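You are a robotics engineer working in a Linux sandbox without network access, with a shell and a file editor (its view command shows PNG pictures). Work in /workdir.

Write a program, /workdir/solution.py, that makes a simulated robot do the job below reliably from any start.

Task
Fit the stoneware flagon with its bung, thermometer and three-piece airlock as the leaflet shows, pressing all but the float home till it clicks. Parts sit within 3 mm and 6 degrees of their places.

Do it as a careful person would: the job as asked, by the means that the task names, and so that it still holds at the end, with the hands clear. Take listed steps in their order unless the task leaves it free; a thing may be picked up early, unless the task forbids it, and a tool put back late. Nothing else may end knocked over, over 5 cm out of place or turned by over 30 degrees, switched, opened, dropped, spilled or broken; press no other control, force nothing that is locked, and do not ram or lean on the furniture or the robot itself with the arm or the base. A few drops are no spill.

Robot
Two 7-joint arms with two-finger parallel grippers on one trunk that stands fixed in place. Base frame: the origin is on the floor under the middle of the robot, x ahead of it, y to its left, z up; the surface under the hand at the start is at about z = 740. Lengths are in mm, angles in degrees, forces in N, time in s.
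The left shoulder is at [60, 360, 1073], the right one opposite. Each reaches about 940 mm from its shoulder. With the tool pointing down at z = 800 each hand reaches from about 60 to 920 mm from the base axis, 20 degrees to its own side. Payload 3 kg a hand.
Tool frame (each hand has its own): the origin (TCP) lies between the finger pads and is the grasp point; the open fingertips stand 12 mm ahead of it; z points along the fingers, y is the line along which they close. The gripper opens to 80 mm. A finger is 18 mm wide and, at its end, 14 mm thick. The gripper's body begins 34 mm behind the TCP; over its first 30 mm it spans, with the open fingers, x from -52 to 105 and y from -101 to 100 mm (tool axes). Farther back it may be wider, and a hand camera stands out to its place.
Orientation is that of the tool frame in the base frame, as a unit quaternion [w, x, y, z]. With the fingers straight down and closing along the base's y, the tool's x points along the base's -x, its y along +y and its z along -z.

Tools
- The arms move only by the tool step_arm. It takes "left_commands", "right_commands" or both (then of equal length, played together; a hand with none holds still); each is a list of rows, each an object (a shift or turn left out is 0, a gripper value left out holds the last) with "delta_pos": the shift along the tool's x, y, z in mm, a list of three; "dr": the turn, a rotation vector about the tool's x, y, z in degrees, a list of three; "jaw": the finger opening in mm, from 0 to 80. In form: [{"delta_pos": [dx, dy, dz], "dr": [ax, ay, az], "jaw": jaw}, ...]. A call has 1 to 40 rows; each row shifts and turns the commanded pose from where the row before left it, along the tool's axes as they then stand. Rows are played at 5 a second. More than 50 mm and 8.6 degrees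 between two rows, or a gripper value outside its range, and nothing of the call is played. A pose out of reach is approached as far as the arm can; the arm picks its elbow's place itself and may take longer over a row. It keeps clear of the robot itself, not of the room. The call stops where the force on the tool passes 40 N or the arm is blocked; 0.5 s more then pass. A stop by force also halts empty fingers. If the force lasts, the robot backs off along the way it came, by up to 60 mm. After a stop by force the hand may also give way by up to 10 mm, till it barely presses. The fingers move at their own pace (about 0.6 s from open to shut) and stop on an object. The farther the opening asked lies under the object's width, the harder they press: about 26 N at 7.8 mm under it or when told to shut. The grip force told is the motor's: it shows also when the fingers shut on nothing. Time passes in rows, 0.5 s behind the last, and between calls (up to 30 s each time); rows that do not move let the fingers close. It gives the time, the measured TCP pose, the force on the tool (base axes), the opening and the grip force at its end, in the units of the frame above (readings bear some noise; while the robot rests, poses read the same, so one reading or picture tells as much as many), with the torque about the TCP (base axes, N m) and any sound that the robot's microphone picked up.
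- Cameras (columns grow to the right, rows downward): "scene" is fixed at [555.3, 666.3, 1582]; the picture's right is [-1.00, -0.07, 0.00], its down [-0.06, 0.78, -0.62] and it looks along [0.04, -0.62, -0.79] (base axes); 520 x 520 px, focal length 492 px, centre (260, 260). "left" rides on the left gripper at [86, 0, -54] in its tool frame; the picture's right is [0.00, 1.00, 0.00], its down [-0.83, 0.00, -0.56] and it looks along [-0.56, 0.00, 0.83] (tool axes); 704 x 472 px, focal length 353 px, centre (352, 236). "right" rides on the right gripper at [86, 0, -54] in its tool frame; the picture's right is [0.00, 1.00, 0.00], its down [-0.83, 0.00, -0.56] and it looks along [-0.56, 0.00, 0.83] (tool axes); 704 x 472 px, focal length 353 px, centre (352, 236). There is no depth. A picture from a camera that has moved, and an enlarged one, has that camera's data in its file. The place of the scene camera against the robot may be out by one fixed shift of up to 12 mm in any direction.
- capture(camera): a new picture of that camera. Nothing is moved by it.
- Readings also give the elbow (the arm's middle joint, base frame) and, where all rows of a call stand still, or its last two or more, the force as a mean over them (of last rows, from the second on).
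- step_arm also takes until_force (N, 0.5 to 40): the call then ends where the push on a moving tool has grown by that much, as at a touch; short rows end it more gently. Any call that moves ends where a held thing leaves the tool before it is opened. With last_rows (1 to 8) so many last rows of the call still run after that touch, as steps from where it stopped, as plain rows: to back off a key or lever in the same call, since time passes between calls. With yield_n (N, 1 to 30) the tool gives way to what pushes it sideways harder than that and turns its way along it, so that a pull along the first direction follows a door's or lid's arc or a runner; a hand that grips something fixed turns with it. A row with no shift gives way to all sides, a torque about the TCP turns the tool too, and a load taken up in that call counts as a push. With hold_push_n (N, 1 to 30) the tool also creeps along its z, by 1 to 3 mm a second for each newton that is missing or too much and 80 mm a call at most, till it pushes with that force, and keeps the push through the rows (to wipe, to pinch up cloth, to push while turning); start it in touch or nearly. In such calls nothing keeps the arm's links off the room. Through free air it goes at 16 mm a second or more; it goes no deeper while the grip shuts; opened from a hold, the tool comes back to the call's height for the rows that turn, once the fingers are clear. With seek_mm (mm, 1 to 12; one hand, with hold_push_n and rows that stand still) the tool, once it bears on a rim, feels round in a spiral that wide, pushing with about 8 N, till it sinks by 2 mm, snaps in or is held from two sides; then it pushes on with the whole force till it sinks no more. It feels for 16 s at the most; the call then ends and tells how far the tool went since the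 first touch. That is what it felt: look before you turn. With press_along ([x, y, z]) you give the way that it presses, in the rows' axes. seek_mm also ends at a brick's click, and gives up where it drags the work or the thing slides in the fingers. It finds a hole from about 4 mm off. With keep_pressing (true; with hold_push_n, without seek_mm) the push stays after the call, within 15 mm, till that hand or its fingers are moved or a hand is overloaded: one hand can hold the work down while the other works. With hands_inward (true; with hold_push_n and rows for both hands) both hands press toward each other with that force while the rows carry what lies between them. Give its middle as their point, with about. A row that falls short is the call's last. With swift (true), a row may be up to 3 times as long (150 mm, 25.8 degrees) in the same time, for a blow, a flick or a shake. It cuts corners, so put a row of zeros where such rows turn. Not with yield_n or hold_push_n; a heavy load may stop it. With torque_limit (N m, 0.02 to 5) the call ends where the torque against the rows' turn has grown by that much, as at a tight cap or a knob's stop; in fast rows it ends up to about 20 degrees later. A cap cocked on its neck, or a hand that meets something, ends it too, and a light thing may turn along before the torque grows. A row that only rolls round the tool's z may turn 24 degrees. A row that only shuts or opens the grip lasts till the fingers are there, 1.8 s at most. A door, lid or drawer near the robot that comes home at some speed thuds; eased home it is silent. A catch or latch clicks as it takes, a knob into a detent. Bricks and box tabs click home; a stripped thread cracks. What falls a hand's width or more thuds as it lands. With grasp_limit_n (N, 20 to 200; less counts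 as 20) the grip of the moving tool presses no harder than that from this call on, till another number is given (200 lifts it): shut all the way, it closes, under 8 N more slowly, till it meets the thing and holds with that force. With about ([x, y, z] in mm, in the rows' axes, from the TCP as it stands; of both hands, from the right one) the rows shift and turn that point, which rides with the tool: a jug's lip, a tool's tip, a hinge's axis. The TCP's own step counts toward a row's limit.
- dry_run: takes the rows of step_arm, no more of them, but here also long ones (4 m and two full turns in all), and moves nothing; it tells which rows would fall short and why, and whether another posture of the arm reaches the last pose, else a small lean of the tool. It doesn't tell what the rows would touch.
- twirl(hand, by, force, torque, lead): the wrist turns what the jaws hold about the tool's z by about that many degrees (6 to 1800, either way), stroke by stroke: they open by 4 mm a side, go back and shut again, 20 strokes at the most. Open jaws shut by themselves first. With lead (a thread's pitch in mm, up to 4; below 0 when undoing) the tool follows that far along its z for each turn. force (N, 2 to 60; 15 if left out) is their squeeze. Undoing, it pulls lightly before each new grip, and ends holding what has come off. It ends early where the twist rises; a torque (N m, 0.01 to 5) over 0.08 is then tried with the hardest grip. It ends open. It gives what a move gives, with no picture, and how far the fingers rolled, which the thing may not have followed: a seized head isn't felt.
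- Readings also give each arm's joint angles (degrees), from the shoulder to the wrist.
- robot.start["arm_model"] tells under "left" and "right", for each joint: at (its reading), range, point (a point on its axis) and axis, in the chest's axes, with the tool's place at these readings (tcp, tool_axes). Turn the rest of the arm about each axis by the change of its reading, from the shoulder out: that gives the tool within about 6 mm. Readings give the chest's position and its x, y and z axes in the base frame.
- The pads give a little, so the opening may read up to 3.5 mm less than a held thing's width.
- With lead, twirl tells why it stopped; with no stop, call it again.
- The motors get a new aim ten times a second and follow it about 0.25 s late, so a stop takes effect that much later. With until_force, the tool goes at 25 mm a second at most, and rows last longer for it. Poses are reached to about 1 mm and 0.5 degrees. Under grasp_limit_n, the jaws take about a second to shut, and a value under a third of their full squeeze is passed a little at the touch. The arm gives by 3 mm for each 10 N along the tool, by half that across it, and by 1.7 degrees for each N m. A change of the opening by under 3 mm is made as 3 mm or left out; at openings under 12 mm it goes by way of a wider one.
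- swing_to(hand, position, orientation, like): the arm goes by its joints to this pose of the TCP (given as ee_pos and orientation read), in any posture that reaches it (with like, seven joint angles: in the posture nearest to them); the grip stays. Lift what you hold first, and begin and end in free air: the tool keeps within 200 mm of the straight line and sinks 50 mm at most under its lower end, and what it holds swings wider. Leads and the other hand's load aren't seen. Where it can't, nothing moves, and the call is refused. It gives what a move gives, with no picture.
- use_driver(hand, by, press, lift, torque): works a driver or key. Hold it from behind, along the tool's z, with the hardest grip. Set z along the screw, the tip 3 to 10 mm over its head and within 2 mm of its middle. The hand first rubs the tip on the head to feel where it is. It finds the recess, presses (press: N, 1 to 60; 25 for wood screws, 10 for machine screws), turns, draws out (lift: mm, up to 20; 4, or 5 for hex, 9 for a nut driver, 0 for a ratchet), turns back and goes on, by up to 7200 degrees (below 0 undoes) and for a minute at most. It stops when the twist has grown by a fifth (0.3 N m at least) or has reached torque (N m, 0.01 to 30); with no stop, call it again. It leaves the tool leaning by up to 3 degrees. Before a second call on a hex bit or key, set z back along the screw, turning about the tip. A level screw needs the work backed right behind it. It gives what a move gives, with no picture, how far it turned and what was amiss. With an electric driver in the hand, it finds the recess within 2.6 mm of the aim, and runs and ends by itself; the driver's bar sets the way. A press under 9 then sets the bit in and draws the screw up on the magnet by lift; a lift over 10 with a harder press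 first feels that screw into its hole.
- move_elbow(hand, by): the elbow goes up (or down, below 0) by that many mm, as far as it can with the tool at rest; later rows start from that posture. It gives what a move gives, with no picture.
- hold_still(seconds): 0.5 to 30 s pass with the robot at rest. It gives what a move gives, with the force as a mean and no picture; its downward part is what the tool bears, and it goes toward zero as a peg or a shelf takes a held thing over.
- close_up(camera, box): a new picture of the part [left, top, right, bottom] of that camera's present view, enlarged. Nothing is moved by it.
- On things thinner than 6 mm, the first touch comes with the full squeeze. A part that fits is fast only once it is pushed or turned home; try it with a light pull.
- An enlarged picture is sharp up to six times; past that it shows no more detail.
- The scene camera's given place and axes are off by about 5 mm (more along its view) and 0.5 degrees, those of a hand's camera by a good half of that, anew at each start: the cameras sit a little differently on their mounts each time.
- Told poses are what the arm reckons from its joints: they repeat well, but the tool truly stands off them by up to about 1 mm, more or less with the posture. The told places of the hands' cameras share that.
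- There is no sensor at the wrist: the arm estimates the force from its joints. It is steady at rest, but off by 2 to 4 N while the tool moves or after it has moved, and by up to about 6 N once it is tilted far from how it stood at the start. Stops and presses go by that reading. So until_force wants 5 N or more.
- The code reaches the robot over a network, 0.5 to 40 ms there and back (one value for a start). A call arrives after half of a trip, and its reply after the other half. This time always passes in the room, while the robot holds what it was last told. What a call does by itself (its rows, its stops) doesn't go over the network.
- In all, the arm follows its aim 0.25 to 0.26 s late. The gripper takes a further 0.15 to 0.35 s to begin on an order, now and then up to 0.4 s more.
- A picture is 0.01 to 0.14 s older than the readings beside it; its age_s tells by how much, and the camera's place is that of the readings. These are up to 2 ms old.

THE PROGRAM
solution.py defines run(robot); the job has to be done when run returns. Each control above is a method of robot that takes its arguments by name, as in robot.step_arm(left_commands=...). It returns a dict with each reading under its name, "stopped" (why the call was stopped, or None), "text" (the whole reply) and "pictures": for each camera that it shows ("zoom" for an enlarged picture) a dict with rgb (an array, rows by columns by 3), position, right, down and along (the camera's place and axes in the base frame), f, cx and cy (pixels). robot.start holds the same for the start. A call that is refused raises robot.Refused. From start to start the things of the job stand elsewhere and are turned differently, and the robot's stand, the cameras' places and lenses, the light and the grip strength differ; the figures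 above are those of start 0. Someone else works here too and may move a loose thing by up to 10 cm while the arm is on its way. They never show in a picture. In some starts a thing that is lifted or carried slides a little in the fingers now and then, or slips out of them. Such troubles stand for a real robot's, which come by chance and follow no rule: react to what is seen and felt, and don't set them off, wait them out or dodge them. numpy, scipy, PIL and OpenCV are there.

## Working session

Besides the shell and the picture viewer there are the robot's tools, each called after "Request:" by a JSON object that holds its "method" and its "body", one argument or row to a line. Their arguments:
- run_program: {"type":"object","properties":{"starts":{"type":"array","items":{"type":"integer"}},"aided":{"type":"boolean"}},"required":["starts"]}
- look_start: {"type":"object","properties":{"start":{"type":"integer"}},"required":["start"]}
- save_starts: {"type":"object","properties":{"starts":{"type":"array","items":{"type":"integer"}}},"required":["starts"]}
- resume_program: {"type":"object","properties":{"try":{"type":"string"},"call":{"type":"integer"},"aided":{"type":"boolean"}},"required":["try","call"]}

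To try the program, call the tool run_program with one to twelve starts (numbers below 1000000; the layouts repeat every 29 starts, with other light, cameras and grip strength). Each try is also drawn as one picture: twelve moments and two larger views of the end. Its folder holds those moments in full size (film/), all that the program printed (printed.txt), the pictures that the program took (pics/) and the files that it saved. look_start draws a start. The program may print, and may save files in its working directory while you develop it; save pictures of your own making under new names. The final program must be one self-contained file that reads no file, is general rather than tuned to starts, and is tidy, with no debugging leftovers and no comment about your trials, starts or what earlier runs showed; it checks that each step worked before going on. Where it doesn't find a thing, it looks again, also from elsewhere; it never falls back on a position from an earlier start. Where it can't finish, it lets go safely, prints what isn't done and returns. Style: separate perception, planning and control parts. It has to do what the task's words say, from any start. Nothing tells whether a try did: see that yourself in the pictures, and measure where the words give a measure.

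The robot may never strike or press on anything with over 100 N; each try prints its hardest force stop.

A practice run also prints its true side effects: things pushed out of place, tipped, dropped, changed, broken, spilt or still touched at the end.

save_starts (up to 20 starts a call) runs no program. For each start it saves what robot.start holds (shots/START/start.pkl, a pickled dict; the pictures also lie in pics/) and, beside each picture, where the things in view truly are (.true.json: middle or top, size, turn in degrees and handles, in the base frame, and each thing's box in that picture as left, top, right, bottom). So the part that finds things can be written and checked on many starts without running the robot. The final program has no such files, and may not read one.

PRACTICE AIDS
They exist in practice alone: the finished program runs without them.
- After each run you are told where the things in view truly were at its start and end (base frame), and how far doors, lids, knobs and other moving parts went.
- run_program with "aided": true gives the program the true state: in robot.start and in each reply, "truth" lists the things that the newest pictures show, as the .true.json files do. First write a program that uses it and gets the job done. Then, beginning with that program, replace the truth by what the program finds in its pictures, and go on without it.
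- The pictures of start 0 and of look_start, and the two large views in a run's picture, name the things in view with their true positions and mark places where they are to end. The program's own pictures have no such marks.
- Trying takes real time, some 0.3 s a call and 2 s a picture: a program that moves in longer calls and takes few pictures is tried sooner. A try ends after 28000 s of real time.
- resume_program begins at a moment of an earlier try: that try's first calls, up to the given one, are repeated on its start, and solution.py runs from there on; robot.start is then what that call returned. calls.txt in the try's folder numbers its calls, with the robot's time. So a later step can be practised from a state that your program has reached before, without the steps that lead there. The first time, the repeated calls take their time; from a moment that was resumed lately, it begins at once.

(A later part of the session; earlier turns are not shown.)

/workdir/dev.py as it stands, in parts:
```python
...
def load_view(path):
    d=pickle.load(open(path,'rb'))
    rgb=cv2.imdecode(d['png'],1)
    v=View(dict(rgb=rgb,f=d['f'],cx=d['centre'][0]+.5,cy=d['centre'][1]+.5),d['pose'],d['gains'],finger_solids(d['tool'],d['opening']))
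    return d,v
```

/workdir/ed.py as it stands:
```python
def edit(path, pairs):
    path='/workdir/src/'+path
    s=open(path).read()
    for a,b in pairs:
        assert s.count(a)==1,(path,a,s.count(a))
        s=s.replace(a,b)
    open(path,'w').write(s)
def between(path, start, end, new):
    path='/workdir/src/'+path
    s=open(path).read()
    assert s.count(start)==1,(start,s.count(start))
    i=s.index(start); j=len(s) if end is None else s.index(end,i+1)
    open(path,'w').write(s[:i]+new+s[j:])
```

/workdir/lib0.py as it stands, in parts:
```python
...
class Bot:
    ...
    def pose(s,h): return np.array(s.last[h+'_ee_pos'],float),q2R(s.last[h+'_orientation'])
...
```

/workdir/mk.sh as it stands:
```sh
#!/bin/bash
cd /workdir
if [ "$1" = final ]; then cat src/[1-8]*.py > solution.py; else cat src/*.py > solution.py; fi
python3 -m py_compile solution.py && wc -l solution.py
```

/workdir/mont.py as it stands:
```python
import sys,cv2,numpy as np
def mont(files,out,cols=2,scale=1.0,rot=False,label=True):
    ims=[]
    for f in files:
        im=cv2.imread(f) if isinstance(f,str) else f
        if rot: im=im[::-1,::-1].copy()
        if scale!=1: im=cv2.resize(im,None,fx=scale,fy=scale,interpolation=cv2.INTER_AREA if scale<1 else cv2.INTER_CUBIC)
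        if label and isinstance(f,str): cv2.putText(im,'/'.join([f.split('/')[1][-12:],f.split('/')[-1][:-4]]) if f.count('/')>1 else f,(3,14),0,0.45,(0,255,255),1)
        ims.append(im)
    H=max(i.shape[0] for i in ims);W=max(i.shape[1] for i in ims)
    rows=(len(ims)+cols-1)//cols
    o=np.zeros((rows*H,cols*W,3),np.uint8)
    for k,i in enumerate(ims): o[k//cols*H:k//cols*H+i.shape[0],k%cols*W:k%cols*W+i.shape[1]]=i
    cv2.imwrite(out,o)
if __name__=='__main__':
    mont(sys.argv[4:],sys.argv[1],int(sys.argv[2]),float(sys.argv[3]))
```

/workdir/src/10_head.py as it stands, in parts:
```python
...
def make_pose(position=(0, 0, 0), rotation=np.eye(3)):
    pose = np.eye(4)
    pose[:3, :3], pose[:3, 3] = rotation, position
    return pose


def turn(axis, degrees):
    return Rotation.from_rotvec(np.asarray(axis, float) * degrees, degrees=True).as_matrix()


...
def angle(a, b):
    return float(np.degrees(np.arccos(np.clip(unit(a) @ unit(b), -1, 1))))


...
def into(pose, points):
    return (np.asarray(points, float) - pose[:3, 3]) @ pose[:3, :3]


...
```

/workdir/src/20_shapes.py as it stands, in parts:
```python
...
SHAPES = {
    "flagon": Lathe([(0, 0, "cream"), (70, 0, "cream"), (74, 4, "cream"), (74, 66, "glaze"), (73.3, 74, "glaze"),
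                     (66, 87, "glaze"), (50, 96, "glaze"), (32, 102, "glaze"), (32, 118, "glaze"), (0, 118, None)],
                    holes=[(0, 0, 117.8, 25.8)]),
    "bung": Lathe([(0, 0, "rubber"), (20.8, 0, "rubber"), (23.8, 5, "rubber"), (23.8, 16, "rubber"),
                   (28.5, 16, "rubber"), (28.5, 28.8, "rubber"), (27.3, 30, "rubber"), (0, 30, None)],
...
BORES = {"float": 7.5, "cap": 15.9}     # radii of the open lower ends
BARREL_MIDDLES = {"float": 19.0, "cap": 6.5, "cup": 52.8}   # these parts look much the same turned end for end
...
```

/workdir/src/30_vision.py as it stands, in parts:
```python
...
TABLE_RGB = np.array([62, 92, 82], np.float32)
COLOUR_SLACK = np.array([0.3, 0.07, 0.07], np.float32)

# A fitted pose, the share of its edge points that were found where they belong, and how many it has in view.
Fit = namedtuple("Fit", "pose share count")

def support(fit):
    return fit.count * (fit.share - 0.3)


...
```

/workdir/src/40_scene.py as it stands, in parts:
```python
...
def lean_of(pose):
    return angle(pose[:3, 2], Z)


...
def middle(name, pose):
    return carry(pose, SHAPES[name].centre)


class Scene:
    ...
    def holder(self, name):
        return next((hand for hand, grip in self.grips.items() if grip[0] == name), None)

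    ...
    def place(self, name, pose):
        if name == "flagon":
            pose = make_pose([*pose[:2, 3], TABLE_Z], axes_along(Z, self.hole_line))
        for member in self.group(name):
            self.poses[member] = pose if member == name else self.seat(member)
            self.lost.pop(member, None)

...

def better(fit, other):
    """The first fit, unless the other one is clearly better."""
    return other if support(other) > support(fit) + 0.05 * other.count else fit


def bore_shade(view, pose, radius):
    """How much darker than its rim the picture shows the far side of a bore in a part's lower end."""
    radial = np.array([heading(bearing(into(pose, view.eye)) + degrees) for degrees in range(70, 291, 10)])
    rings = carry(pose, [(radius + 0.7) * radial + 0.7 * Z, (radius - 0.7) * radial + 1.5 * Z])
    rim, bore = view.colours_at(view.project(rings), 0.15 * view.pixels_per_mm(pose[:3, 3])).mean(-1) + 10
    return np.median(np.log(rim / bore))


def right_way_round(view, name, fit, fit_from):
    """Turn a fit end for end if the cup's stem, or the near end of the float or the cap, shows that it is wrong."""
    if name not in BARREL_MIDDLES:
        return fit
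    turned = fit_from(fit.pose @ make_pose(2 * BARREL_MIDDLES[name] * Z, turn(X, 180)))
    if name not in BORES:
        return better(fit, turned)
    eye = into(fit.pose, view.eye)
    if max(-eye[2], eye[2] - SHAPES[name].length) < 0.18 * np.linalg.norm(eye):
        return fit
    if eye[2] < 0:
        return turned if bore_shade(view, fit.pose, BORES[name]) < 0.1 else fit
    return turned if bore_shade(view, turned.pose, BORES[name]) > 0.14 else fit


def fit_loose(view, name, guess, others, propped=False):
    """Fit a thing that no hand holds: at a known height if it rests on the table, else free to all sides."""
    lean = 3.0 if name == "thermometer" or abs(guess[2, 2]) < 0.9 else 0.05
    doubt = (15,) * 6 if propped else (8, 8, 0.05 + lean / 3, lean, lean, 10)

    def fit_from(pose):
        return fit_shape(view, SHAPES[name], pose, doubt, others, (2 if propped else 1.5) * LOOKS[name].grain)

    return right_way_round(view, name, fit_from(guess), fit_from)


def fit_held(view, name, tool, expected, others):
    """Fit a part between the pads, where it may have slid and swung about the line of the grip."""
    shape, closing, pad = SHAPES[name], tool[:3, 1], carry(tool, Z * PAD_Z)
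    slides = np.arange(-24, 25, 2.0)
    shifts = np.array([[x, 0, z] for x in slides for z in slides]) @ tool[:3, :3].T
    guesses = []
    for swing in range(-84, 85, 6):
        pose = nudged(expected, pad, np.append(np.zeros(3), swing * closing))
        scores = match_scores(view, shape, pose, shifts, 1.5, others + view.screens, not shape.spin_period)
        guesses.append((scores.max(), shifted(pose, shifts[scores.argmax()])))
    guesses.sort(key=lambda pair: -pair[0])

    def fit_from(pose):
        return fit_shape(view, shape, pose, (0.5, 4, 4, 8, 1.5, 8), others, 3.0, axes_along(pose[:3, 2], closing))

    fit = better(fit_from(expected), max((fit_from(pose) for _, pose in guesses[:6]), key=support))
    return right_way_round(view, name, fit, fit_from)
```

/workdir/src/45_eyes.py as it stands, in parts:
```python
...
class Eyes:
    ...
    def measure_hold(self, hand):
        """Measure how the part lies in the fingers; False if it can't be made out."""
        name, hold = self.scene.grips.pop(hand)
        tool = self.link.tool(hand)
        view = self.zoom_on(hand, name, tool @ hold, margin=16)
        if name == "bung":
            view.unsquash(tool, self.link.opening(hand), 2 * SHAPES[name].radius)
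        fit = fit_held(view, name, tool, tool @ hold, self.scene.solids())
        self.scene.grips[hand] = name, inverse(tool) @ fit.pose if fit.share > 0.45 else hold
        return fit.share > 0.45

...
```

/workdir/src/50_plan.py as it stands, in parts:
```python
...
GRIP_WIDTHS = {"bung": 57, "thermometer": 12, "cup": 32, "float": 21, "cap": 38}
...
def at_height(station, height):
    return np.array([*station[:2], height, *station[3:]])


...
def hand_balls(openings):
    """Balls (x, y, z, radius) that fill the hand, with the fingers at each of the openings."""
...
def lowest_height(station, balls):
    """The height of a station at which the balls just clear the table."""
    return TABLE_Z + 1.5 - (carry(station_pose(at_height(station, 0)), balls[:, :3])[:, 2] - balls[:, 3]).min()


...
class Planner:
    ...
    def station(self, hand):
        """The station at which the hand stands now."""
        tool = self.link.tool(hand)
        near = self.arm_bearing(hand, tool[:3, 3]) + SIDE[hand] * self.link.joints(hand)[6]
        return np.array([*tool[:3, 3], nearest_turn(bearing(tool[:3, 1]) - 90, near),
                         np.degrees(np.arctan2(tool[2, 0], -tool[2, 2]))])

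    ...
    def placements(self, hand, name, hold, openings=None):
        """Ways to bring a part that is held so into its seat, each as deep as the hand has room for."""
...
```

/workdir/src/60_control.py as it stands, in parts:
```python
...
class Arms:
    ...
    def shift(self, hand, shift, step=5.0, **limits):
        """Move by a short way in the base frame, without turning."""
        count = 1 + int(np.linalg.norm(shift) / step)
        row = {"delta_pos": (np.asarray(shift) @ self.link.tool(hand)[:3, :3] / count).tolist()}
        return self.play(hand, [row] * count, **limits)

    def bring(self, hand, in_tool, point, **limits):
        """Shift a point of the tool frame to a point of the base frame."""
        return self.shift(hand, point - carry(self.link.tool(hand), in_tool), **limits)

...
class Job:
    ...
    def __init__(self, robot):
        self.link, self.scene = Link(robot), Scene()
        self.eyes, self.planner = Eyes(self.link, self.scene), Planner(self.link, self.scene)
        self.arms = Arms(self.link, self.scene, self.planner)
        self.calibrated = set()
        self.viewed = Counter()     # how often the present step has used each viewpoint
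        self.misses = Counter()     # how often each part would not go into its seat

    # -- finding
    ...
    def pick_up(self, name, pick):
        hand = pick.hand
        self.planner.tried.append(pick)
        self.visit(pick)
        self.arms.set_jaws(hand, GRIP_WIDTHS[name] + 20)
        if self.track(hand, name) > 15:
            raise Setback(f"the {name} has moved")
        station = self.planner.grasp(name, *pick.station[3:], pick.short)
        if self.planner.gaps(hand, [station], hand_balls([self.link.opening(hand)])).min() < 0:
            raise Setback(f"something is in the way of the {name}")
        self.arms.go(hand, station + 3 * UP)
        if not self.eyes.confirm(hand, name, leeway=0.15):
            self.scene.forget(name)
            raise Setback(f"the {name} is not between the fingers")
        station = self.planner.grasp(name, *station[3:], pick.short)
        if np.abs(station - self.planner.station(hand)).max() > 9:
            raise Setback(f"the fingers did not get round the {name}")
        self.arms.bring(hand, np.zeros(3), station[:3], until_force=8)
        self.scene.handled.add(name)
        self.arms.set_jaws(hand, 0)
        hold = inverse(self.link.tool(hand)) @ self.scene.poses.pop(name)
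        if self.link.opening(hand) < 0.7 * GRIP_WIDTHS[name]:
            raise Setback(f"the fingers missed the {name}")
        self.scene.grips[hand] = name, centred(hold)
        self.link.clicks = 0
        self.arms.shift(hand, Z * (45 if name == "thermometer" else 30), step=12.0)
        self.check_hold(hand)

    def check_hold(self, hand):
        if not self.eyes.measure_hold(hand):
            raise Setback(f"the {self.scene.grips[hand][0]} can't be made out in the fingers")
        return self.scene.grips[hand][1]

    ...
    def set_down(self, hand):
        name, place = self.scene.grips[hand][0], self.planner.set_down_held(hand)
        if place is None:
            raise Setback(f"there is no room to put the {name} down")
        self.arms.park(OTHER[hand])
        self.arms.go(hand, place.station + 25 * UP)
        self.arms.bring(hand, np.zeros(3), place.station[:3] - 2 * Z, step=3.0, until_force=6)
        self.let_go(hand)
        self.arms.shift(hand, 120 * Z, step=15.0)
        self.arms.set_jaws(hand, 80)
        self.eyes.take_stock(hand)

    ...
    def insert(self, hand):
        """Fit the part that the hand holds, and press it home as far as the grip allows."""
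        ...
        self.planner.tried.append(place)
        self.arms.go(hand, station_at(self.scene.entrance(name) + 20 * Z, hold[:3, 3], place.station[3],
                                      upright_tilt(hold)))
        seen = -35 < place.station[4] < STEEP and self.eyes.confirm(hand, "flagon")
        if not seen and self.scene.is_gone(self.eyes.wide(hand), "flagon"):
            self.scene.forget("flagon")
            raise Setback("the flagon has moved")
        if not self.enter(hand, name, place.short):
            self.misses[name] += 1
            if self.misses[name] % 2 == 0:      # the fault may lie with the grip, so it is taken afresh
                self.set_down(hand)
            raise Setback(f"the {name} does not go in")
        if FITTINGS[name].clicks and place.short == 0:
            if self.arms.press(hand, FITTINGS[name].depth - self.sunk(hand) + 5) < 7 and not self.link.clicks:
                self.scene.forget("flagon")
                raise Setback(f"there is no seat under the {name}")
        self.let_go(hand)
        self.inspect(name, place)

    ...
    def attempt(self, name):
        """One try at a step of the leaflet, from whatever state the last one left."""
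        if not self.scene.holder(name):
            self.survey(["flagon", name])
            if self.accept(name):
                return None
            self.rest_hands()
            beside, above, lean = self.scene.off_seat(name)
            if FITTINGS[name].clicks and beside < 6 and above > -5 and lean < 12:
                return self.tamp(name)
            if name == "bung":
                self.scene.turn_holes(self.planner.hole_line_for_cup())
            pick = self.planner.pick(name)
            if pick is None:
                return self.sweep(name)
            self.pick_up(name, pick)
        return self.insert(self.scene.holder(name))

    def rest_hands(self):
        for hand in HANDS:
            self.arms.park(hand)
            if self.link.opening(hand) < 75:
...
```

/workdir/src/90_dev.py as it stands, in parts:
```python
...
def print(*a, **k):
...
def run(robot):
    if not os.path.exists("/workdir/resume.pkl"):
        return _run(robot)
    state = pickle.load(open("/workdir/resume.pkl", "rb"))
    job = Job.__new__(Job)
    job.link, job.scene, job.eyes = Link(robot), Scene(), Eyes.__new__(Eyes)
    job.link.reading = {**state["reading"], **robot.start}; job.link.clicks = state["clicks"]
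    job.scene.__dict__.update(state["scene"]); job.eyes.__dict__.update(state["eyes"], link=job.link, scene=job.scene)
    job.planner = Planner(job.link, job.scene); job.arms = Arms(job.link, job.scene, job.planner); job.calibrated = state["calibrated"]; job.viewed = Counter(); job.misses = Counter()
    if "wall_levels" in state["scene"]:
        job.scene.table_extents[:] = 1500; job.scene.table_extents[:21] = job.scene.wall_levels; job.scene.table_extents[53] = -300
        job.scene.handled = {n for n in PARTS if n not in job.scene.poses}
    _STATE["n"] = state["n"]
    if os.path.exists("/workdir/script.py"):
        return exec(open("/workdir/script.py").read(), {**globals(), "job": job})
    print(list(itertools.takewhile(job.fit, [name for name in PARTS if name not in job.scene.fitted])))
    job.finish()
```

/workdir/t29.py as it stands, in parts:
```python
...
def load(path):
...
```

```bash
cd /workdir; cat src/50_plan.py
```

```text
# ======================================================================================
# Planning
# ======================================================================================
# A station is a tool pose whose fingers close along a level line: [x, y, z, yaw, tilt].  At yaw 0
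# and tilt 0 the fingers point down with the camera on the robot's side; a tilt raises the camera.

DOWN = np.diag([-1.0, 1.0, -1.0])
SIDE = {"left": 1, "right": -1}
CAMERA = np.array([87.0, 0.0, -54.0])
WRIST_TURNS = (-205.0, 115.0)
UPPER_ARM, FOREARM = 326.6, 392.8
REACH = 716.0       # from the shoulder to the middle of the wrist
# Balls that fill the forearm: how far up from the wrist, how far toward the fork on its inner side, and radius.
FOREARM_BALLS = np.array([(0, -10, 64), (0, 82, 66), (80, 85, 55), (150, 55, 65), (220, 0, 70)], float)
STEEP = 50.0        # from this tilt on, the hand comes in from the side
LEAST_GAP = 1.0
GRIP_WIDTHS = {"bung": 57, "thermometer": 12, "cup": 32, "float": 21, "cap": 38}
LOW_TILTS = (-35, 55)   # the tilts between which the hand can work just above the table

# A way to have a hand at a part: its station, the part's pose in the tool frame, how far short of
# home the part is let go, the station from which the hand looks at the place beforehand, and a sweep's push.
Option = namedtuple("Option", "cost hand station hold short look push", defaults=(0.0, None, None))


def station_pose(station):
    return make_pose(station[:3], turn(Z, station[3]) @ turn(Y, station[4]) @ DOWN)


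def station_at(point, in_tool, yaw, tilt):
    """The station that brings a point of the tool frame to a point of the base frame."""
    station = np.array([0, 0, 0, yaw, tilt], float)
    station[:3] = point - carry(station_pose(station), in_tool)
    return station


def at_height(station, height):
    return np.array([*station[:2], height, *station[3:]])


def nearest_turn(degrees, near, period=360.0):
    return degrees + period * round((near - degrees) / period)


def upright_tilt(hold):
    """The tilt of the tool at which the part that it holds stands upright."""
    return float(np.degrees(np.arctan2(hold[0, 2], -hold[2, 2])))


def centred(hold):
    """The hold once the pads have drawn the part's axis into their middle plane."""
    axis = unit(hold[:3, 2] * [1, 0, 1])
    return make_pose(hold[:3, 3] * [1, 0, 1], axes_along(axis, hold[:3, 0]))


def between(start, goal, count):
    return [start + (goal - start) * share for share in np.arange(1, count + 1) / count]


def along(corners):
    return [station for pair in zip(corners, corners[1:]) for station in between(*pair, 8)]


def rows_through(start, poses):
    """The rows of step_arm that lead from one pose through the others."""
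    steps = [inverse(before) @ after for before, after in zip([start] + poses, poses)]
    return [{"delta_pos": step[:3, 3].tolist(), "dr": turn_between(np.eye(4), step).tolist()} for step in steps]


def hand_balls(openings):
    """Balls (x, y, z, radius) that fill the hand, with the fingers at each of the openings."""
    balls = [(0, y, -55, 21) for y in np.linspace(-81, 81, 13)]
    balls += [(0, y, -90, 27) for y in np.linspace(-78, 78, 5)]
    balls += [(-45, y, z, 9) for y in (-14, 0, 14) for z in (-53, -64, -75)]
    balls += [(x, y, z, 7) for x, z in ((82, -62), (95, -54), (104, -67), (91, -76)) for y in (-9, 9)]
    balls += [(70, 0, -80, 12), (50, 0, -90, 14), (0, 65, -132, 32), (0, -65, -132, 32)]
    balls += [(0, 0, z, 50) for z in np.linspace(-135, -260, 5)]
    for z, inner, outer in ((12, 0, 14.3), (3, 0, 14.3), (-6, 0, 16), (-16, 8, 21), (-27, 8, 26)):
        balls += [(x, side * (opening / 2 + y), z, 0) for opening in openings for side in (-1, 1)
                  for x in (-9, 0, 9) for y in (inner, (inner + outer) / 2, outer)]
    return np.array(balls, float)


SHUT_HAND = hand_balls([0])


def lowest_height(station, balls):
    """The height of a station at which the balls just clear the table."""
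    return TABLE_Z + 1.5 - (carry(station_pose(at_height(station, 0)), balls[:, :3])[:, 2] - balls[:, 3]).min()


def is_leaning(pose):
    return 8 < lean_of(pose) < 172


def pad_dip(rotation, way):
    """How far the pads stand out from their middle along a way."""
    return 9 * (abs(rotation[:, 0] @ way) + abs(rotation[:, 2] @ way))


class Planner:
    """Chooses hands, grasps and ways that are in reach and keep clear of everything."""

    def __init__(self, link, scene):
        self.link, self.scene = link, scene
        self.tried = []     # options that the present step has used; others are preferred to them

    def without(self, name):
        """A planner for a copy of the scene that lacks this thing."""
        scene = copy.deepcopy(self.scene)
        scene.poses.pop(name, None)
        return Planner(self.link, scene)

    # -- the arm and its room

    def arm_bearing(self, hand, position):
        return bearing(position[:3] - self.link.shoulder(hand))

    def station(self, hand):
        """The station at which the hand stands now."""
        tool = self.link.tool(hand)
        near = self.arm_bearing(hand, tool[:3, 3]) + SIDE[hand] * self.link.joints(hand)[6]
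        return np.array([*tool[:3, 3], nearest_turn(bearing(tool[:3, 1]) - 90, near),
                         np.degrees(np.arctan2(tool[2, 0], -tool[2, 2]))])

    def wrist_turn(self, hand, station):
        return SIDE[hand] * (station[3] - self.arm_bearing(hand, station))

    def yaws(self, hand, position, tilt, offset=0.0, step=15):
        """The yaws, at offset plus whole steps, that the wrist allows."""
        low, high = WRIST_TURNS[0], WRIST_TURNS[1] + (45 if tilt > STEEP else 0)
        return [yaw for yaw in offset + np.arange(-540, 540, step)
                if low < self.wrist_turn(hand, np.array([*position, yaw])) < high]

    def wrist(self, hand, tool):
        """With the elbow at its highest: the middle of the wrist, and the ways up the forearm and to its fork."""
        shoulder, behind = self.link.shoulder(hand), carry(tool, -207 * Z)
        back = shoulder - behind
        for _ in range(2):
            inward = unit(back - tool[:3, 2] * (back @ tool[:3, 2]))
            span = shoulder - behind - 88 * inward
            length = np.linalg.norm(span)
            rise = np.arccos(min(1, (FOREARM ** 2 + length ** 2 - UPPER_ARM ** 2) / (2 * FOREARM * length))) + 0.21
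            back = np.cos(rise) * span / length + np.sin(rise) * unit(Z - span * span[2] / length ** 2)
        return shoulder - span, back, SIDE[hand] * np.cross(inward, tool[:3, 2])

    def balls_at(self, hand, stations, balls):
        """The centres of the balls and of those of the forearm at each station, and their radii."""
        centres = []
        for tool in map(station_pose, stations):
            wrist, *ways = self.wrist(hand, tool)
            centres.append(np.vstack([carry(tool, balls[:, :3]), wrist + FOREARM_BALLS[:, :2] @ ways]))
        return np.array(centres), np.append(balls[:, 3], FOREARM_BALLS[:, 2])

    def gaps(self, hand, stations, balls):
        """For each station, the room left to the table, the walls and each thing."""
        centres, radii = self.balls_at(hand, stations, balls)
        columns = [centres[..., 2] - TABLE_Z, self.scene.edge_gap(centres, Scene.WALLS)]
        for shape, pose in self.scene.obstacles():
            local = into(pose, centres)
            distance = np.linalg.norm(local - shape.centre, axis=-1) - shape.size
            near = distance - radii < 30
            distance[near] = shape.distance(local[near])
            columns.append(distance)
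        return np.stack([(column - radii).min(axis=1) for column in columns], axis=1)

    def strain(self, hand, station):
        """How awkward a station is for the arm; infinite where it is out of reach."""
        tool = station_pose(station)
        wrist, back, fork = self.wrist(hand, tool)
        reach = np.linalg.norm(wrist - self.link.shoulder(hand))
        bend, roll = angle(back, -tool[:3, 2]), angle(fork, SIDE[hand] * np.cross(Z, back))
        if reach > REACH or roll > 140:
            return np.inf
        easy_turn = 90 if station[4] > STEEP else -15
        return (max(0, reach - 640, 340 - reach) / 30 + ((self.wrist_turn(hand, station) - easy_turn) / 110) ** 2
                + (station[4] / 50) ** 2 + max(0, 28 - bend) / 8 + max(0, roll - 110) / 15)

    def costs(self, hand, stations, balls):
        """The cost of each station; infinite where it is out of reach or the hand has no room."""
        costs = []
        for station, gap in zip(stations, self.gaps(hand, stations, balls)):
            repeats = sum(option.hand == hand and np.abs(option.station - station).max() < 40 for option in self.tried)
            crowding = np.maximum(16 - gap[1:], 0).sum() / 5 if gap.min() > LEAST_GAP else np.inf
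            costs.append(self.strain(hand, station) + crowding + 2 * repeats)
        return costs

    def load_balls(self, grip, opening=80.0):
        if grip is None:
            return hand_balls([opening])
        name, hold = grip
        points = carry(hold, SHAPES[name].hull())
        return np.vstack([hand_balls([GRIP_WIDTHS[name]]), np.pad(points, ((0, 0), (0, 1)))])

    # -- ways

    def turning_stations(self, hand, station):
        """Where the hand swings up from a steep tilt: side on, and well within reach."""
        if station[4] <= STEEP:
            return []
        shoulder, spot = self.link.shoulder(hand), station.copy()
        outward = station[:2] - shoulder[:2]
        spot[:2] = shoulder[:2] + outward * min(1, 600 / np.linalg.norm(outward))
        if self.wrist_turn(hand, station) > 0:
            spot[3] = self.arm_bearing(hand, station) + SIDE[hand] * 90
        return [spot, spot * [1, 1, 1, 1, 0]]

    def clear_height(self, hand, stations, balls):
        """The height from which the hand passes above all things at these stations."""
        centres, radii = self.balls_at(hand, [at_height(station, 0) for station in stations], balls)
        return self.scene.top() + 15 - (centres[..., 2] - radii).min()

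    def route(self, hand, start, goal, grip=None):
        """Stations that lead up, across above the things and down to the goal; None if there is no room."""
        corners = [start, goal]
        if min(start[4], goal[4]) <= STEEP or abs(start[3] - goal[3]) > 45:
            corners[1:1] = self.turning_stations(hand, start) + self.turning_stations(hand, goal)[::-1]
        balls = self.load_balls(grip)
        lowest = max(start[2], goal[2])
        if np.abs(start - goal)[[0, 1, 3, 4]].max() > 45:
            lowest = self.clear_height(hand, [start] + along(corners), balls)
        for height in lowest + np.array([0, 25, 50, 90, 140, 200]):
            raised = [at_height(corner, max(corner[2], height)) for corner in corners]
            if self.gaps(hand, along(raised), balls).min() > 8:
                above = at_height(goal, np.clip(self.clear_height(hand, [goal], balls), goal[2], raised[-1][2]))
                return raised + [above, goal]
        return None

    def in_reach(self, hand, stops):
        """Whether the arm can go from where it is through the stops, each given as (station, grip)."""
        way = [self.station(hand)]
        for goal, grip in stops:
            route = self.route(hand, way[-1], goal, grip)
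            if route is None:
                return False
            for station in route:
                if np.abs(station - way[-1]).max() > 1:
                    way += between(way[-1], station, 1 + int(np.abs(station - way[-1])[3:].sum() // 70))
        rows = rows_through(self.link.tool(hand), [station_pose(station) for station in way[1:]])
        try:
            return not rows or "short" not in self.link.call("dry_run", **{f"{hand}_commands": rows})["text"]
        except Setback:
            return False

    def look_station(self, hand, point, station, grip=None):
        """A station from which the camera sees the point past the fingers and what they hold."""
        ray = turn(Y, -14 if grip else -25)[:, 2]
        tilts = np.clip(station[4], -25, 60), np.clip(station[4], -10, 10)
        stations = [station_at(point, CAMERA + distance * ray, station[3], tilt)
                    for distance in (210, 260, 330) for tilt in tilts]
        clear = self.gaps(hand, stations, self.load_balls(grip)).min(axis=1) > 12
        return stations[int(clear.argmax())]

    # -- grasps and placements

    def grasp(self, name, yaw, tilt, short=0.0):
        """The station at which the pads take the part as high as they must and so much more, at about this yaw."""
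        part = self.scene.poses[name]
        if is_leaning(part):
            yaw = nearest_turn(bearing(part[:3, 2]), yaw, 180)
        rotation = station_pose([0, 0, 0, yaw, tilt])[:3, :3]
        pad = carry(part, Z * (FITTINGS[name].finger_stop + pad_dip(rotation, part[:3, 2])))
        pad[2] = max(pad[2], self.scene.floor_under(middle(name, part)) + 1.5 + pad_dip(rotation, Z)) + short
        station = station_at(pad, Z * PAD_Z, yaw, tilt)
        return at_height(station, max(station[2], lowest_height(station, SHUT_HAND)))

    def picks(self, name, closely=False):
        """The grasps that have room, from a coarse choice of stations or a close one."""
        part, length, options = self.scene.poses[name], SHAPES[name].length, []
        tilts = np.linspace(*LOW_TILTS, 16) if closely or lean_of(part) > 135 else (0, -15, -28, 15, 30, 45)
        spacing = (bearing(part[:3, 2]), 180) if is_leaning(part) else (0, 7.5 if closely else 15)
        balls = hand_balls([GRIP_WIDTHS[name] + 20])
        for hand, tilt, short in itertools.product(HANDS, tilts, (0, 4) if closely else (0,)):
            stations = [self.grasp(name, yaw, tilt, short) for yaw in self.yaws(hand, part[:3, 3], tilt, *spacing)]
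            for station, cost in zip(stations, self.costs(hand, stations, balls)):
                hold = inverse(station_pose(station)) @ part
                pad = into(hold, Z * PAD_Z)
                cost += 0.3 * max(0, pad[2] + 4 - length, 4 - pad[2]) + 0.3 * np.hypot(*pad[:2])
                cost += max(0, 16 - angle(CAMERA - carry(hold, Z * length), hold[:3, 2])) / 4
                if cost < np.inf and np.hypot(*pad[:2]) < 9:
                    options.append(Option(cost, hand, station, hold, short))
        return options

    def placements(self, hand, name, hold, openings=None):
        """Ways to bring a part that is held so into its seat, each as deep as the hand has room for."""
        tilt, seat = upright_tilt(hold), self.scene.seat(name)[:3, 3]
        if not -62 < tilt < 108:
            return []
        balls = hand_balls(openings or [GRIP_WIDTHS[name] - 1, GRIP_WIDTHS[name] + 10])
        yaws, options = self.yaws(hand, seat, tilt), []
        for share in (0, 0.15, 0.3, 0.42, 0.55, 0.7):
            short = share * FITTINGS[name].depth
            stations = [station_at(seat + Z * short, hold[:3, 3], yaw, tilt) for yaw in yaws]
            costs = self.costs(hand, stations, balls) if stations else []
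            options += [Option(cost + 8 * share + 3 * (share > 0), hand, station, hold, short)
                        for station, cost in zip(stations, costs) if cost < np.inf]
            yaws = [yaw for yaw, cost in zip(yaws, costs) if cost == np.inf]
        return options

    def set_downs(self, hand, name, hold):
        """Ways to put a part that is held so on a free spot that both hands reach, upright or else on its side."""
        def merit(lean, wanted):
            return 3 * (lean > 0) + abs(wanted - np.clip(wanted, *LOW_TILTS)) / 3 + abs(wanted - 10) / 50

        leans = [lean for lean in LOOKS[name].rests if lean < 135 and (lean or name != "thermometer")]
        rests = [(lean, nearest_turn(upright_tilt(hold) + sign * lean, 0)) for lean in leans for sign in (-1, 1)]
        rest = min(rests, key=lambda rest: merit(*rest))
        spots = np.array([[x, y, TABLE_Z + 15] for x in range(440, 700, 60) for y in range(-300, 301, 60)])
        spots = spots[(self.scene.gap_to_things(spots, [name]) > 90) & (self.scene.edge_gap(spots) > 120)]
        stations = [np.array([*spot, self.arm_bearing(hand, spot) + SIDE[hand] * yaw, np.clip(rest[1], *LOW_TILTS)])
                    for spot in spots for yaw in (0, 60, -60)]
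        if not stations:
            return []
        height = lowest_height(stations[0], self.load_balls((name, hold)))
        stations = [at_height(station, height) for station in stations]
        costs = self.costs(hand, stations, hand_balls([GRIP_WIDTHS[name] + 20]))
        return [Option(cost + merit(*rest) + np.hypot(station[0] - 500, station[1]) / 100, hand, station, hold)
                for station, cost in zip(stations, costs) if cost < np.inf]

    def pairs(self, name, placements_for, closely=False):
        """(cost, pick, placement) for all ways to move a part, best first."""
        found, known = [], {}
        for pick in self.picks(name, closely):
            key = pick.hand, round(upright_tilt(pick.hold) / 4), pick.short
            if key not in known:
                known[key] = placements_for(pick.hand, name, pick.hold)
            found += [(pick.cost + place.cost + abs(pick.station[3] - place.station[3]) / 200,
                       pick, place._replace(hold=pick.hold)) for place in known[key]]
        return sorted(found, key=lambda pair: pair[0])

    def hole_line_for_cup(self):
        """The bung's turn at which the thermometer will stand behind the cup, as the cup's hand sees it."""
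        trial = self.without("bung")
        trial.scene.poses["bung"] = shifted(self.scene.seat("bung"), -BIG_HOLE * self.scene.hole_line)
        pairs = trial.pairs("cup", trial.placements) if "cup" in self.scene.poses else []
        if pairs:
            return unit(station_pose(pairs[0][2].station)[:3, 2] * [1, 1, 0])
        return heading(self.arm_bearing("right", self.scene.poses["flagon"][:3, 3]))

    def spin_cost(self, name, place):
        if name != "bung":
            return 0.0
        return (angle((station_pose(place.station) @ place.hold)[:3, 0], self.scene.hole_line) / 15) ** 2

    def with_look(self, option, name, grip=None):
        """The option, with the station from which to look at the part, or at its seat if it is held."""
        point = middle(name, self.scene.poses[name]) if grip is None else self.scene.entrance(name)
        return option._replace(look=self.look_station(option.hand, point, option.station, grip))

    def first_in_reach(self, plans, limit=30):
        """The first plan whose stops the arm can go through; plans that share a hopeless start are skipped."""
        starts = {}
        for option, stops in plans:
            key = (option.hand, *np.round(stops[0][0]))
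            if starts.get(key, 0) >= 3:
                continue
            if self.in_reach(option.hand, stops):
                return option
            starts[key] = starts.get(key, 0) + 1
            if sum(starts.values()) >= limit:
                break
        return None

    def pick_to_fit(self, name, closely):
        """A grasp with which the same hand can go on to fit the part, or None."""
        def plans():
            pairs = self.pairs(name, self.placements, closely)
            for _, pick, place in sorted(pairs, key=lambda pair: pair[0] + self.spin_cost(name, pair[2])):
                grip = name, pick.hold
                pick, place = self.with_look(pick, name), self.with_look(place, name, grip)
                yield pick, [(pick.look, None), (pick.station, None), (place.look, grip), (place.station, grip)]
        return self.first_in_reach(plans())

    def pick_to_move(self, name, closely):
        """A grasp with which the part can be put down where and as it is easier to take, or None."""
        def plans():
            planned = set()
            for _, pick, place in self.pairs(name, self.without(name).set_downs, closely):
                if id(pick) not in planned:
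                    planned.add(id(pick))
                    looking = self.with_look(pick, name)
                    yield looking, [(looking.look, None), (pick.station, None), (place.station, (name, pick.hold))]
        return self.first_in_reach(plans())

    def pick(self, name):
        """The best grasp of a part for fitting it, else one for moving it, else None."""
        plans = itertools.product((False, True), (self.pick_to_fit, self.pick_to_move))
        return next(filter(None, (plan(name, closely) for closely, plan in plans)), None)

    def place_held(self, hand):
        """How to fit the part that the hand holds, or None."""
        grip = name, hold = self.scene.grips[hand]
        yaw = self.station(hand)[3]
        places = sorted(self.placements(hand, name, hold),
                        key=lambda place: place.cost + self.spin_cost(name, place) + abs(place.station[3] - yaw) / 100)
        places = (self.with_look(place, name, grip) for place in places)
        return self.first_in_reach((place, [(place.look, grip), (place.station, grip)]) for place in places)

    def set_down_held(self, hand):
        grip = name, hold = self.scene.grips[hand]
        places = sorted(self.set_downs(hand, name, hold), key=lambda place: place.cost)
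        return self.first_in_reach((place, [(place.station, grip)]) for place in places)

    def freeing_push(self, name, way):
        """The shortest push of a part along a way that brings it to where a hand can take it, or None."""
        part, trial = self.scene.poses[name], self.without(name)
        points = body(name, part)
        for length in range(20, 161, 20):
            moved = points + (length + 10) * way
            if (self.scene.edge_gap(moved).min() < min(80, self.scene.edge_gap(points).min())
                    or self.scene.gap_to_things(moved, [name]).min() < 2):
                return None
            trial.scene.poses[name] = shifted(part, (length - 15) * way)
            if trial.picks(name):
                return length * way
        return None

    def sweep(self, name):
        """How to push a part, with the shut fingers, out of a place where no hand has room to take it; or None."""
        part, trial, options = self.scene.poses[name], self.without(name), []
        waist = carry(part, Z * min(FITTINGS[name].finger_stop + 6, SHAPES[name].length / 1.2))
        for degrees in bearing(part[:3, 2]) + np.arange(0, 360, 45):
            way = heading(degrees)
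            push = self.freeing_push(name, way)
            if push is None:
                continue
            behind = waist + way * (((body(name, part) - waist) @ way).min() - 18)
            for hand, tilt in itertools.product(HANDS, (0, -12, -24, -35, 20, 40, 55)):
                for yaw in self.yaws(hand, behind, tilt, degrees, 30):
                    start = station_at([*behind[:2], TABLE_Z + 15], Z * PAD_Z, yaw, tilt)
                    start[2] = max(start[2], lowest_height(start, SHUT_HAND))
                    push_on = np.append(push + 8 * way, [0, 0])
                    cost = self.costs(hand, [start], SHUT_HAND)[0]
                    if cost < np.inf:
                        cost = max(cost, *trial.costs(hand, between(start, start + push_on, 4), SHUT_HAND))
                    cost += np.linalg.norm(push) / 40 + 3 * (round(degrees - bearing(part[:3, 2])) % 90 != 0)
                    cost += 2 * (round(yaw - degrees) % 90 != 0)
                    options.append(Option(cost, hand, start, None, push=push_on))
        options = sorted((option for option in options if option.cost < np.inf), key=lambda option: option.cost)
        options = (self.with_look(option, name) for option in options)
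        return self.first_in_reach((option, [(option.look, None), (option.station, None)]) for option in options)

    def tamp(self, name, opening):
        """How to set the fingertips on the top of a part in its seat, or None."""
        places, trial = [], self.without(name)
        for tilt in (0, -20, -35):
            axis = turn(Y, -tilt) @ -Z
            top = np.array([-9 * np.sign(tilt), 0, 12])
            hold = make_pose(top - axis * SHAPES[name].length, axes_along(axis))
            places += [place for hand in HANDS for place in trial.placements(hand, name, hold, [opening])
                       if place.short == 0]
        places = (place._replace(look=self.look_station(place.hand, self.scene.entrance(name), place.station))
                  for place in sorted(places, key=lambda place: place.cost))
        return self.first_in_reach((place, [(place.look, None), (place.station, None)]) for place in places)
```

```bash
cd /workdir; cat ed.py dev.py t34.py t33.py; ls v | head -30; ls runs | tail -30
```

```text
def edit(path, pairs):
    path='/workdir/src/'+path
    s=open(path).read()
    for a,b in pairs:
        assert s.count(a)==1,(path,a,s.count(a))
        s=s.replace(a,b)
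    open(path,'w').write(s)
def between(path, start, end, new):
    path='/workdir/src/'+path
    s=open(path).read()
    assert s.count(start)==1,(start,s.count(start))
    i=s.index(start); j=len(s) if end is None else s.index(end,i+1)
    open(path,'w').write(s[:i]+new+s[j:])
import glob,pickle,json,time
def build(upto=99):
    return ''.join(open(f).read() for f in sorted(glob.glob('/workdir/src/*.py')) if int(f.split('/')[-1][:2])<=upto)
exec(compile(build(89),'built','exec'))
from mont import mont
np.set_printoptions(precision=2,suppress=True,linewidth=160)
def told(pic): return make_pose(pic['position'],np.stack([pic['right'],pic['down'],pic['along']],1))
def draw(view,items,spacing=0.7,others=()):
    im=np.clip(view.rgb[:,:,::-1],0,255).astype('u1').copy()
    for shape,pose in items:
        e=seen_edges(view,shape,pose,max(spacing,3/view.pixels_per_mm(carry(pose,shape.centre))),list(others)+view.screens)
        for u,v in view.project(e.points):
            if abs(u)<5000 and abs(v)<5000: cv2.circle(im,(int(u*16),int(v*16)),10,(0,255,255),-1,cv2.LINE_AA,4)
    return im
NAMES={'stoneware flagon':'flagon','airlock float':'float','two-hole bung':'bung','thermometer':'thermometer','airlock cup':'cup','airlock cap':'cap','oak block':'block','leaflet':'leaflet'}
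def true_pose(t):
    n=NAMES[t['name']]; sh=SHAPES[n]; c=np.array(t['centre'],float)
    R=turn(Z,t['yaw'])
    if t['tilt']>45: R=R@turn(X,-90)
    return make_pose(c-R@Z*t['size'][2]/2,R)
MOUNTS=pickle.load(open('/workdir/v/mounts.pkl','rb'))
def cview(s,h,pr,pic,G):
    T=make_pose(*pr); return View(pic,T@MOUNTS[s,h]@inverse(T)@told(pic),G)

def load_view(path):
    d=pickle.load(open(path,'rb'))
    rgb=cv2.imdecode(d['png'],1)
    v=View(dict(rgb=rgb,f=d['f'],cx=d['centre'][0]+.5,cy=d['centre'][1]+.5),d['pose'],d['gains'],finger_solids(d['tool'],d['opening']))
    return d,v
from dev import *
import sys
from multiprocessing import Pool
L=pickle.load(open('v/capviews.pkl','rb'))
name=sys.argv[1]
L=[l for l in L if l[1]==name and l[2]!='find_at_seat' and l[3] is not None]
big=[l for l in L if '029' in l[0] and l[3]>150 and l[2]=='measure_hold']
L=[l for l in L if l not in big]+big[::8]
if len(sys.argv)>2: exec(sys.argv[2])
def flipped(p): return p@make_pose(Z*SHAPES[name].length,turn(X,180))
def one(l):
    f,n,m,t=l; d,v=load_view(f); P=d['fit']; others=[(SHAPES[k],p) for k,p in d['poses'].items() if k!=name]
    if abs(t-90)>30:
        if (lean_of(P)>90)!=(t>90): P=flipped(P)
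    elif name=='cap' and int(f[-8:-4]) in(685,689,693) and '029' in f: P=flipped(P)
    out=[]
    for g in (P,flipped(P)):
        if m=='confirm': fit=fit_loose(v,name,g,others)
        else: fit=fit_held(v,name,d['tool'],g,others)
        out.append((fit.pose[:3,2]@P[:3,2]>0,fit.share,fit.count,np.abs(middle(name,fit.pose)-d['truth'][name]['centre']).max(),abs(lean_of(fit.pose)-t)))
    c=middle(name,P); return f,m,t,round(90-angle(v.eye-c,P[:3,2])),out
with Pool(2) as p: R=p.map(one,L)
for f,m,t,e,o in R:
    if not(o[0][0] and o[1][0]) or o[0][1]<0.6 or o[0][3]>2: print(f[5:],m[:7],t,'elev',e,[(bool(a),round(b,2),c,round(float(x),1),round(y)) for a,b,c,x,y in o])
a=np.array([o[0] for *_,o in R],float); print(len(R),'kept',a[:,0].mean(),'corrected',np.mean([o[1][0] for *_,o in R]),'share',a[:,1].mean(),'err',a[:,3].mean(),'tilt',np.median(a[:,4]))
from dev import *
import collections
L=[]
for f in sorted(glob.glob('runs/0[23]*/v*.pkl')):
    d=pickle.load(open(f,'rb'))
    if d['name'] in('cap','float','cup'): L.append((f,d['name'],d['method'],d['truth'].get(d['name'],{}).get('tilt')))
pickle.dump(L,open('v/capviews.pkl','wb'))
print(collections.Counter((n,m,None if t is None else round(t/45)*45) for f,n,m,t in L))
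a.png
b.png
capviews.pkl
leaf.png
m.png
mc1.txt
mc2.txt
mounts.pkl
parts.png
q1.0.png
q1.03.png
q1.06.png
q156.png
q198.png
q202.png
q2020.png
q2021.png
q211.png
q2110.png
q2111.png
scenes0.png
scenes1.png
020_start4
021_start0
022_start1
023_start0
023_start1
023_start2
023_start5
023_start6
023_start7
024_start10
024_start11
024_start12
024_start13
024_start14
024_start15
024_start8
024_start9
025_start10
026_start10
027_start10
028_start15
029_start14
030_start10
030_start11
030_start16
030_start17
030_start18
030_start19
030_start8
030_start9
```

```bash
cd /workdir; cat > e1.py <<'EOF'
from ed import *
edit('60_control.py',[
("        self.misses = Counter()     # how often each part would not go into its seat\n",
 "        self.grip_uses = 0          # how often the held part has been brought to its seat with the present grip\n"),
("""            self.misses[name] += 1
            if self.misses[name] % 2 == 0:      # the fault may lie with the grip, so it is taken afresh
                self.set_down(hand)
""",""),
("""        self.link.clicks = 0
        self.arms.shift(hand, Z * (45 if name == "thermometer" else 30), step=12.0)
        self.check_hold(hand)
""","""        self.link.clicks = self.grip_uses = 0
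        self.arms.shift(hand, Z * (45 if name == "thermometer" else 30), step=12.0)
        if self.planner.placements(hand, *self.scene.grips[hand]):
            self.check_hold(hand)
"""),
("""        self.arms.bring(hand, np.zeros(3), place.station[:3] - 2 * Z, step=3.0, until_force=6)
""","""        lowest = max(place.station[2] - 10, lowest_height(place.station, hand_balls([GRIP_WIDTHS[name] + 10])))
        self.arms.bring(hand, np.zeros(3), at_height(place.station, lowest)[:3], step=2.5, until_force=6)
"""),
("""            self.pick_up(name, pick)
        return self.insert(self.scene.holder(name))
""","""            self.pick_up(name, pick)
        self.grip_uses += 1
        if self.grip_uses > 2:      # the fault may lie with the grip, so the part is taken afresh
            return self.set_down(self.scene.holder(name))
        return self.insert(self.scene.holder(name))
"""),
])
edit('40_scene.py',[
("""    fit = better(fit_from(expected), max((fit_from(pose) for _, pose in guesses[:6]), key=support))
    return right_way_round(view, name, fit, fit_from)
""","""    steady, slid = fit_from(expected), max((fit_from(pose) for _, pose in guesses[:6]), key=support)
    fit = better(steady, slid) if slid.share > 0.6 or steady.share < HELD_SHARE else steady
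    return right_way_round(view, name, fit, fit_from)
"""),
("def support(fit)","def support(fit)") if False else ("def better(fit, other):","def better(fit, other):"),
])
edit('30_vision.py',[
("COLOUR_SLACK = np.array([0.3, 0.07, 0.07], np.float32)\n","COLOUR_SLACK = np.array([0.3, 0.07, 0.07], np.float32)\nHELD_SHARE = 0.4    # the least share of its edges by which a held part is made out\n"),
])
edit('45_eyes.py',[
("""if fit.share > 0.45 else hold
        return fit.share > 0.45""","""if fit.share > HELD_SHARE else hold
        return fit.share > HELD_SHARE"""),
])
edit('90_dev.py',[("job.misses = Counter()","job.grip_uses = 0")])
EOF
python3 e1.py; ./mk.sh; python3 t33.py
cat > t40.py <<'EOF'
from dev import *
import sys
from multiprocessing import Pool
L=pickle.load(open('v/capviews.pkl','rb'))
L=[l for l in L if l[1]=='cup' and l[2]!='find_at_seat' and l[3] is not None]
L=[l for l in L if '030_start17' not in l[0] or int(l[0][-8:-4])<150]
name='cup'
def flipped(p): return p@make_pose(2*Z*BARREL_MIDDLES[name],turn(X,180))
def one(l):
    f,n,m,t=l; d,v=load_view(f); P=d['fit']; others=[(SHAPES[k],p) for k,p in d['poses'].items() if k!=name]
    c=np.array(d['truth'][name]['centre'])
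    if np.linalg.norm(middle(name,flipped(P))-c)<np.linalg.norm(middle(name,P)-c): P=flipped(P); print('was wrong',f)
    out=[]
    for g in (P,flipped(P)):
        if m=='confirm': fit=fit_loose(v,name,g,others)
        else: fit=fit_held(v,name,d['tool'],g,others)
        out.append((fit.pose[:3,2]@P[:3,2]>0,fit.share,fit.count,np.abs(middle(name,fit.pose)-c).max(),abs(lean_of(fit.pose)-t)))
    c=middle(name,P); return f,m,t,round(90-angle(v.eye-c,P[:3,2])),out
print(len(L))
with Pool(2) as p: R=p.map(one,L)
for f,m,t,e,o in R:
    if not(o[0][0]) or (m=='confirm' and not o[1][0]) or o[0][1]<0.6 or o[0][3]>2.2: print(f[5:],m[:7],t,'elev',e,[(bool(a),round(b,2),c,round(float(x),1),round(y)) for a,b,c,x,y in o])
a=np.array([o[0] for *_,o in R],float); print(len(R),'kept',a[:,0].mean(),'corrected',np.mean([o[1][0] for *_,o in R]),'share',a[:,1].mean(),'err',a[:,3].mean(),'tilt',np.median(a[:,4]))
EOF
time timeout 550 python3 t40.py
```

```text
2090 solution.py
Counter({('cap', 'measure_hold', 180): 127, ('float', 'measure_hold', 0): 77, ('cup', 'confirm', 90): 71, ('cap', 'measure_hold', 0): 70, ('cup', 'measure_hold', 0): 68, ('float', 'confirm', 0): 52, ('cap', 'confirm', 0): 52, ('cup', 'measure_hold', 90): 32, ('cup', 'find_at_seat', 0): 24, ('cap', 'find_at_seat', 0): 23, ('float', 'find_at_seat', 0): 21, ('cup', 'measure_hold', 180): 15, ('cup', 'measure_hold', 45): 14, ('cap', 'confirm', 180): 10, ('float', 'confirm', 90): 8, ('cap', 'confirm', 90): 6, ('float', 'measure_hold', 90): 4, ('cap', 'find_at_seat', 45): 4, ('cap', 'confirm', 45): 4, ('cup', 'confirm', 135): 2, ('cap', 'confirm', None): 2, ('cap', 'find_at_seat', 90): 2, ('cap', 'measure_hold', 90): 2, ('cap', 'measure_hold', 45): 2, ('cup', 'find_at_seat', 135): 1, ('cup', 'measure_hold', 135): 1, ('float',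 'measure_hold', 45): 1})
188
was wrong runs/020_start1/v0156.pkl
was wrong runs/030_start17/v0133.pkl
was wrong runs/030_start17/v0136.pkl
was wrong runs/030_start17/v0140.pkl
020_start0/v0140.pkl measure 90 elev 74 [(True, 0.56, 357, 1.3, 0), (False, 0.7, 201, 22.2, 31)]
020_start1/v0156.pkl confirm 90 elev -57 [(True, 0.01, 198, 28.9, 2), (True, 0.08, 188, 30.6, 5)]
020_start4/v0154.pkl measure 90 elev 74 [(True, 0.58, 359, 0.2, 0), (True, 0.58, 359, 0.2, 0)]
023_start0/v0141.pkl confirm 90 elev 73 [(True, 0.59, 351, 1.4, 0), (True, 0.59, 351, 1.4, 0)]
023_start0/v0145.pkl measure 90 elev 74 [(True, 0.55, 358, 1.8, 0), (False, 0.72, 199, 22.3, 32)]
023_start1/v0134.pkl confirm 90 elev 62 [(True, 0.68, 285, 0.9, 0), (False, 0.79, 204, 27.9, 1)]
024_start10/v0147.pkl confirm 90 elev 59 [(True, 0.71, 303, 1.2, 0), (False, 0.82, 219, 28.8, 1)]
024_start12/v0200.pkl confirm 90 elev 60 [(True, 0.69, 291, 0.9, 0), (False, 0.83, 205, 27.8, 1)]
024_start15/v0176.pkl confirm 90 elev 73 [(True, 0.39, 350, 0.6, 0), (True, 0.4, 350, 0.6, 0)]
028_start15/v0245.pkl confirm 114 elev 62 [(True, 0.54, 311, 0.6, 0), (False, 0.59, 220, 26.9, 47)]
028_start15/v0249.pkl measure 114 elev 65 [(True, 0.57, 295, 0.6, 0), (True, 0.59, 300, 0.6, 1)]
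029_start14/v0296.pkl confirm 90 elev 53 [(True, 0.7, 297, 1.1, 0), (False, 0.84, 210, 28.4, 1)]
029_start14/v0321.pkl confirm 90 elev 53 [(True, 0.72, 297, 0.6, 0), (False, 0.84, 210, 22.6, 1)]
030_start10/v0154.pkl confirm 90 elev 59 [(True, 0.72, 308, 1.2, 0), (False, 0.83, 222, 28.8, 1)]
188 kept 1.0 corrected 0.9042553191489362 share 0.8274161520407637 err 0.9497907046255806 tilt 0.25363057521884086
real	1m28.231s
user	2m53.639s
sys	0m1.322s
```

```bash
cd /workdir; python3 - <<'EOF'
from ed import *
edit('40_scene.py',[("        return better(fit, turned)\n","        return max(fit, turned, key=support)\n")])
EOF
sed -i 's/^print(len(L))/L=[l for l in L if "020_start1\/v0156" not in l[0]]/' t40.py
sed -i 's/    if not(o\[0\]\[0\]) or .*: print(f\[5:\]/    if not(o[0][0]) or not o[1][0]: print(f[5:]/' t40.py
time timeout 550 python3 t40.py
```

```text
was wrong runs/030_start17/v0133.pkl
was wrong runs/030_start17/v0136.pkl
was wrong runs/030_start17/v0140.pkl
020_start0/v0140.pkl measure 90 elev 74 [(True, 0.56, 357, 1.3, 0), (False, 0.7, 201, 22.2, 31)]
023_start0/v0145.pkl measure 90 elev 74 [(True, 0.55, 358, 1.8, 0), (False, 0.72, 199, 22.3, 32)]
023_start0/v0161.pkl measure 0 elev 71 [(True, 0.64, 340, 2.2, 0), (False, 0.73, 196, 29.6, 145)]
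023_start0/v0167.pkl measure 1 elev 72 [(True, 0.67, 344, 1.5, 0), (False, 0.72, 202, 30.1, 143)]
029_start14/v0300.pkl measure 90 elev 54 [(False, 0.81, 176, 28.8, 1), (False, 0.81, 176, 28.8, 1)]
029_start14/v0369.pkl measure 0 elev 0 [(True, 0.9, 93, 0.5, 1), (False, 0.85, 100, 29.3, 179)]
030_start18/v0144.pkl measure 90 elev 75 [(True, 0.6, 353, 0.7, 0), (False, 0.73, 201, 30.2, 31)]
187 kept 0.9946524064171123 corrected 0.9625668449197861 share 0.8326681574165874 err 0.9495947069475885 tilt 0.2536992861249452
real	1m30.006s
user	2m55.257s
sys	0m0.854s
```

```bash
cd /workdir; python3 - <<'EOF'
from ed import *
between('40_scene.py','def right_way_round(','def fit_loose(','''def end_for_end(name, pose):
    return pose @ make_pose(2 * BARREL_MIDDLES[name] * Z, turn(X, 180))


def right_way_round(view, name, fit, fit_from):
    """Turn the fit of the float or the cap end for end if its near end shows that it is the wrong way round."""
    eye = into(fit.pose, view.eye)
    if name not in BORES or max(-eye[2], eye[2] - SHAPES[name].length) < 0.18 * np.linalg.norm(eye):
        return fit
    turned = fit_from(end_for_end(name, fit.pose))
    if eye[2] < 0:
        return turned if bore_shade(view, fit.pose, BORES[name]) < 0.1 else fit
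    return turned if bore_shade(view, turned.pose, BORES[name]) > 0.14 else fit


''')
edit('40_scene.py',[("""    return right_way_round(view, name, fit_from(guess), fit_from)
""","""    fit = fit_from(guess)
    if name == "cup":   # only its thin stem tells its ends apart
        return max(fit, fit_from(end_for_end(name, fit.pose)), key=support)
    return right_way_round(view, name, fit, fit_from)
""")])
EOF
./mk.sh; ls resume.pkl script.py
```

```text
2093 solution.py
ls: cannot access 'resume.pkl': No such file or directory
ls: cannot access 'script.py': No such file or directory
```

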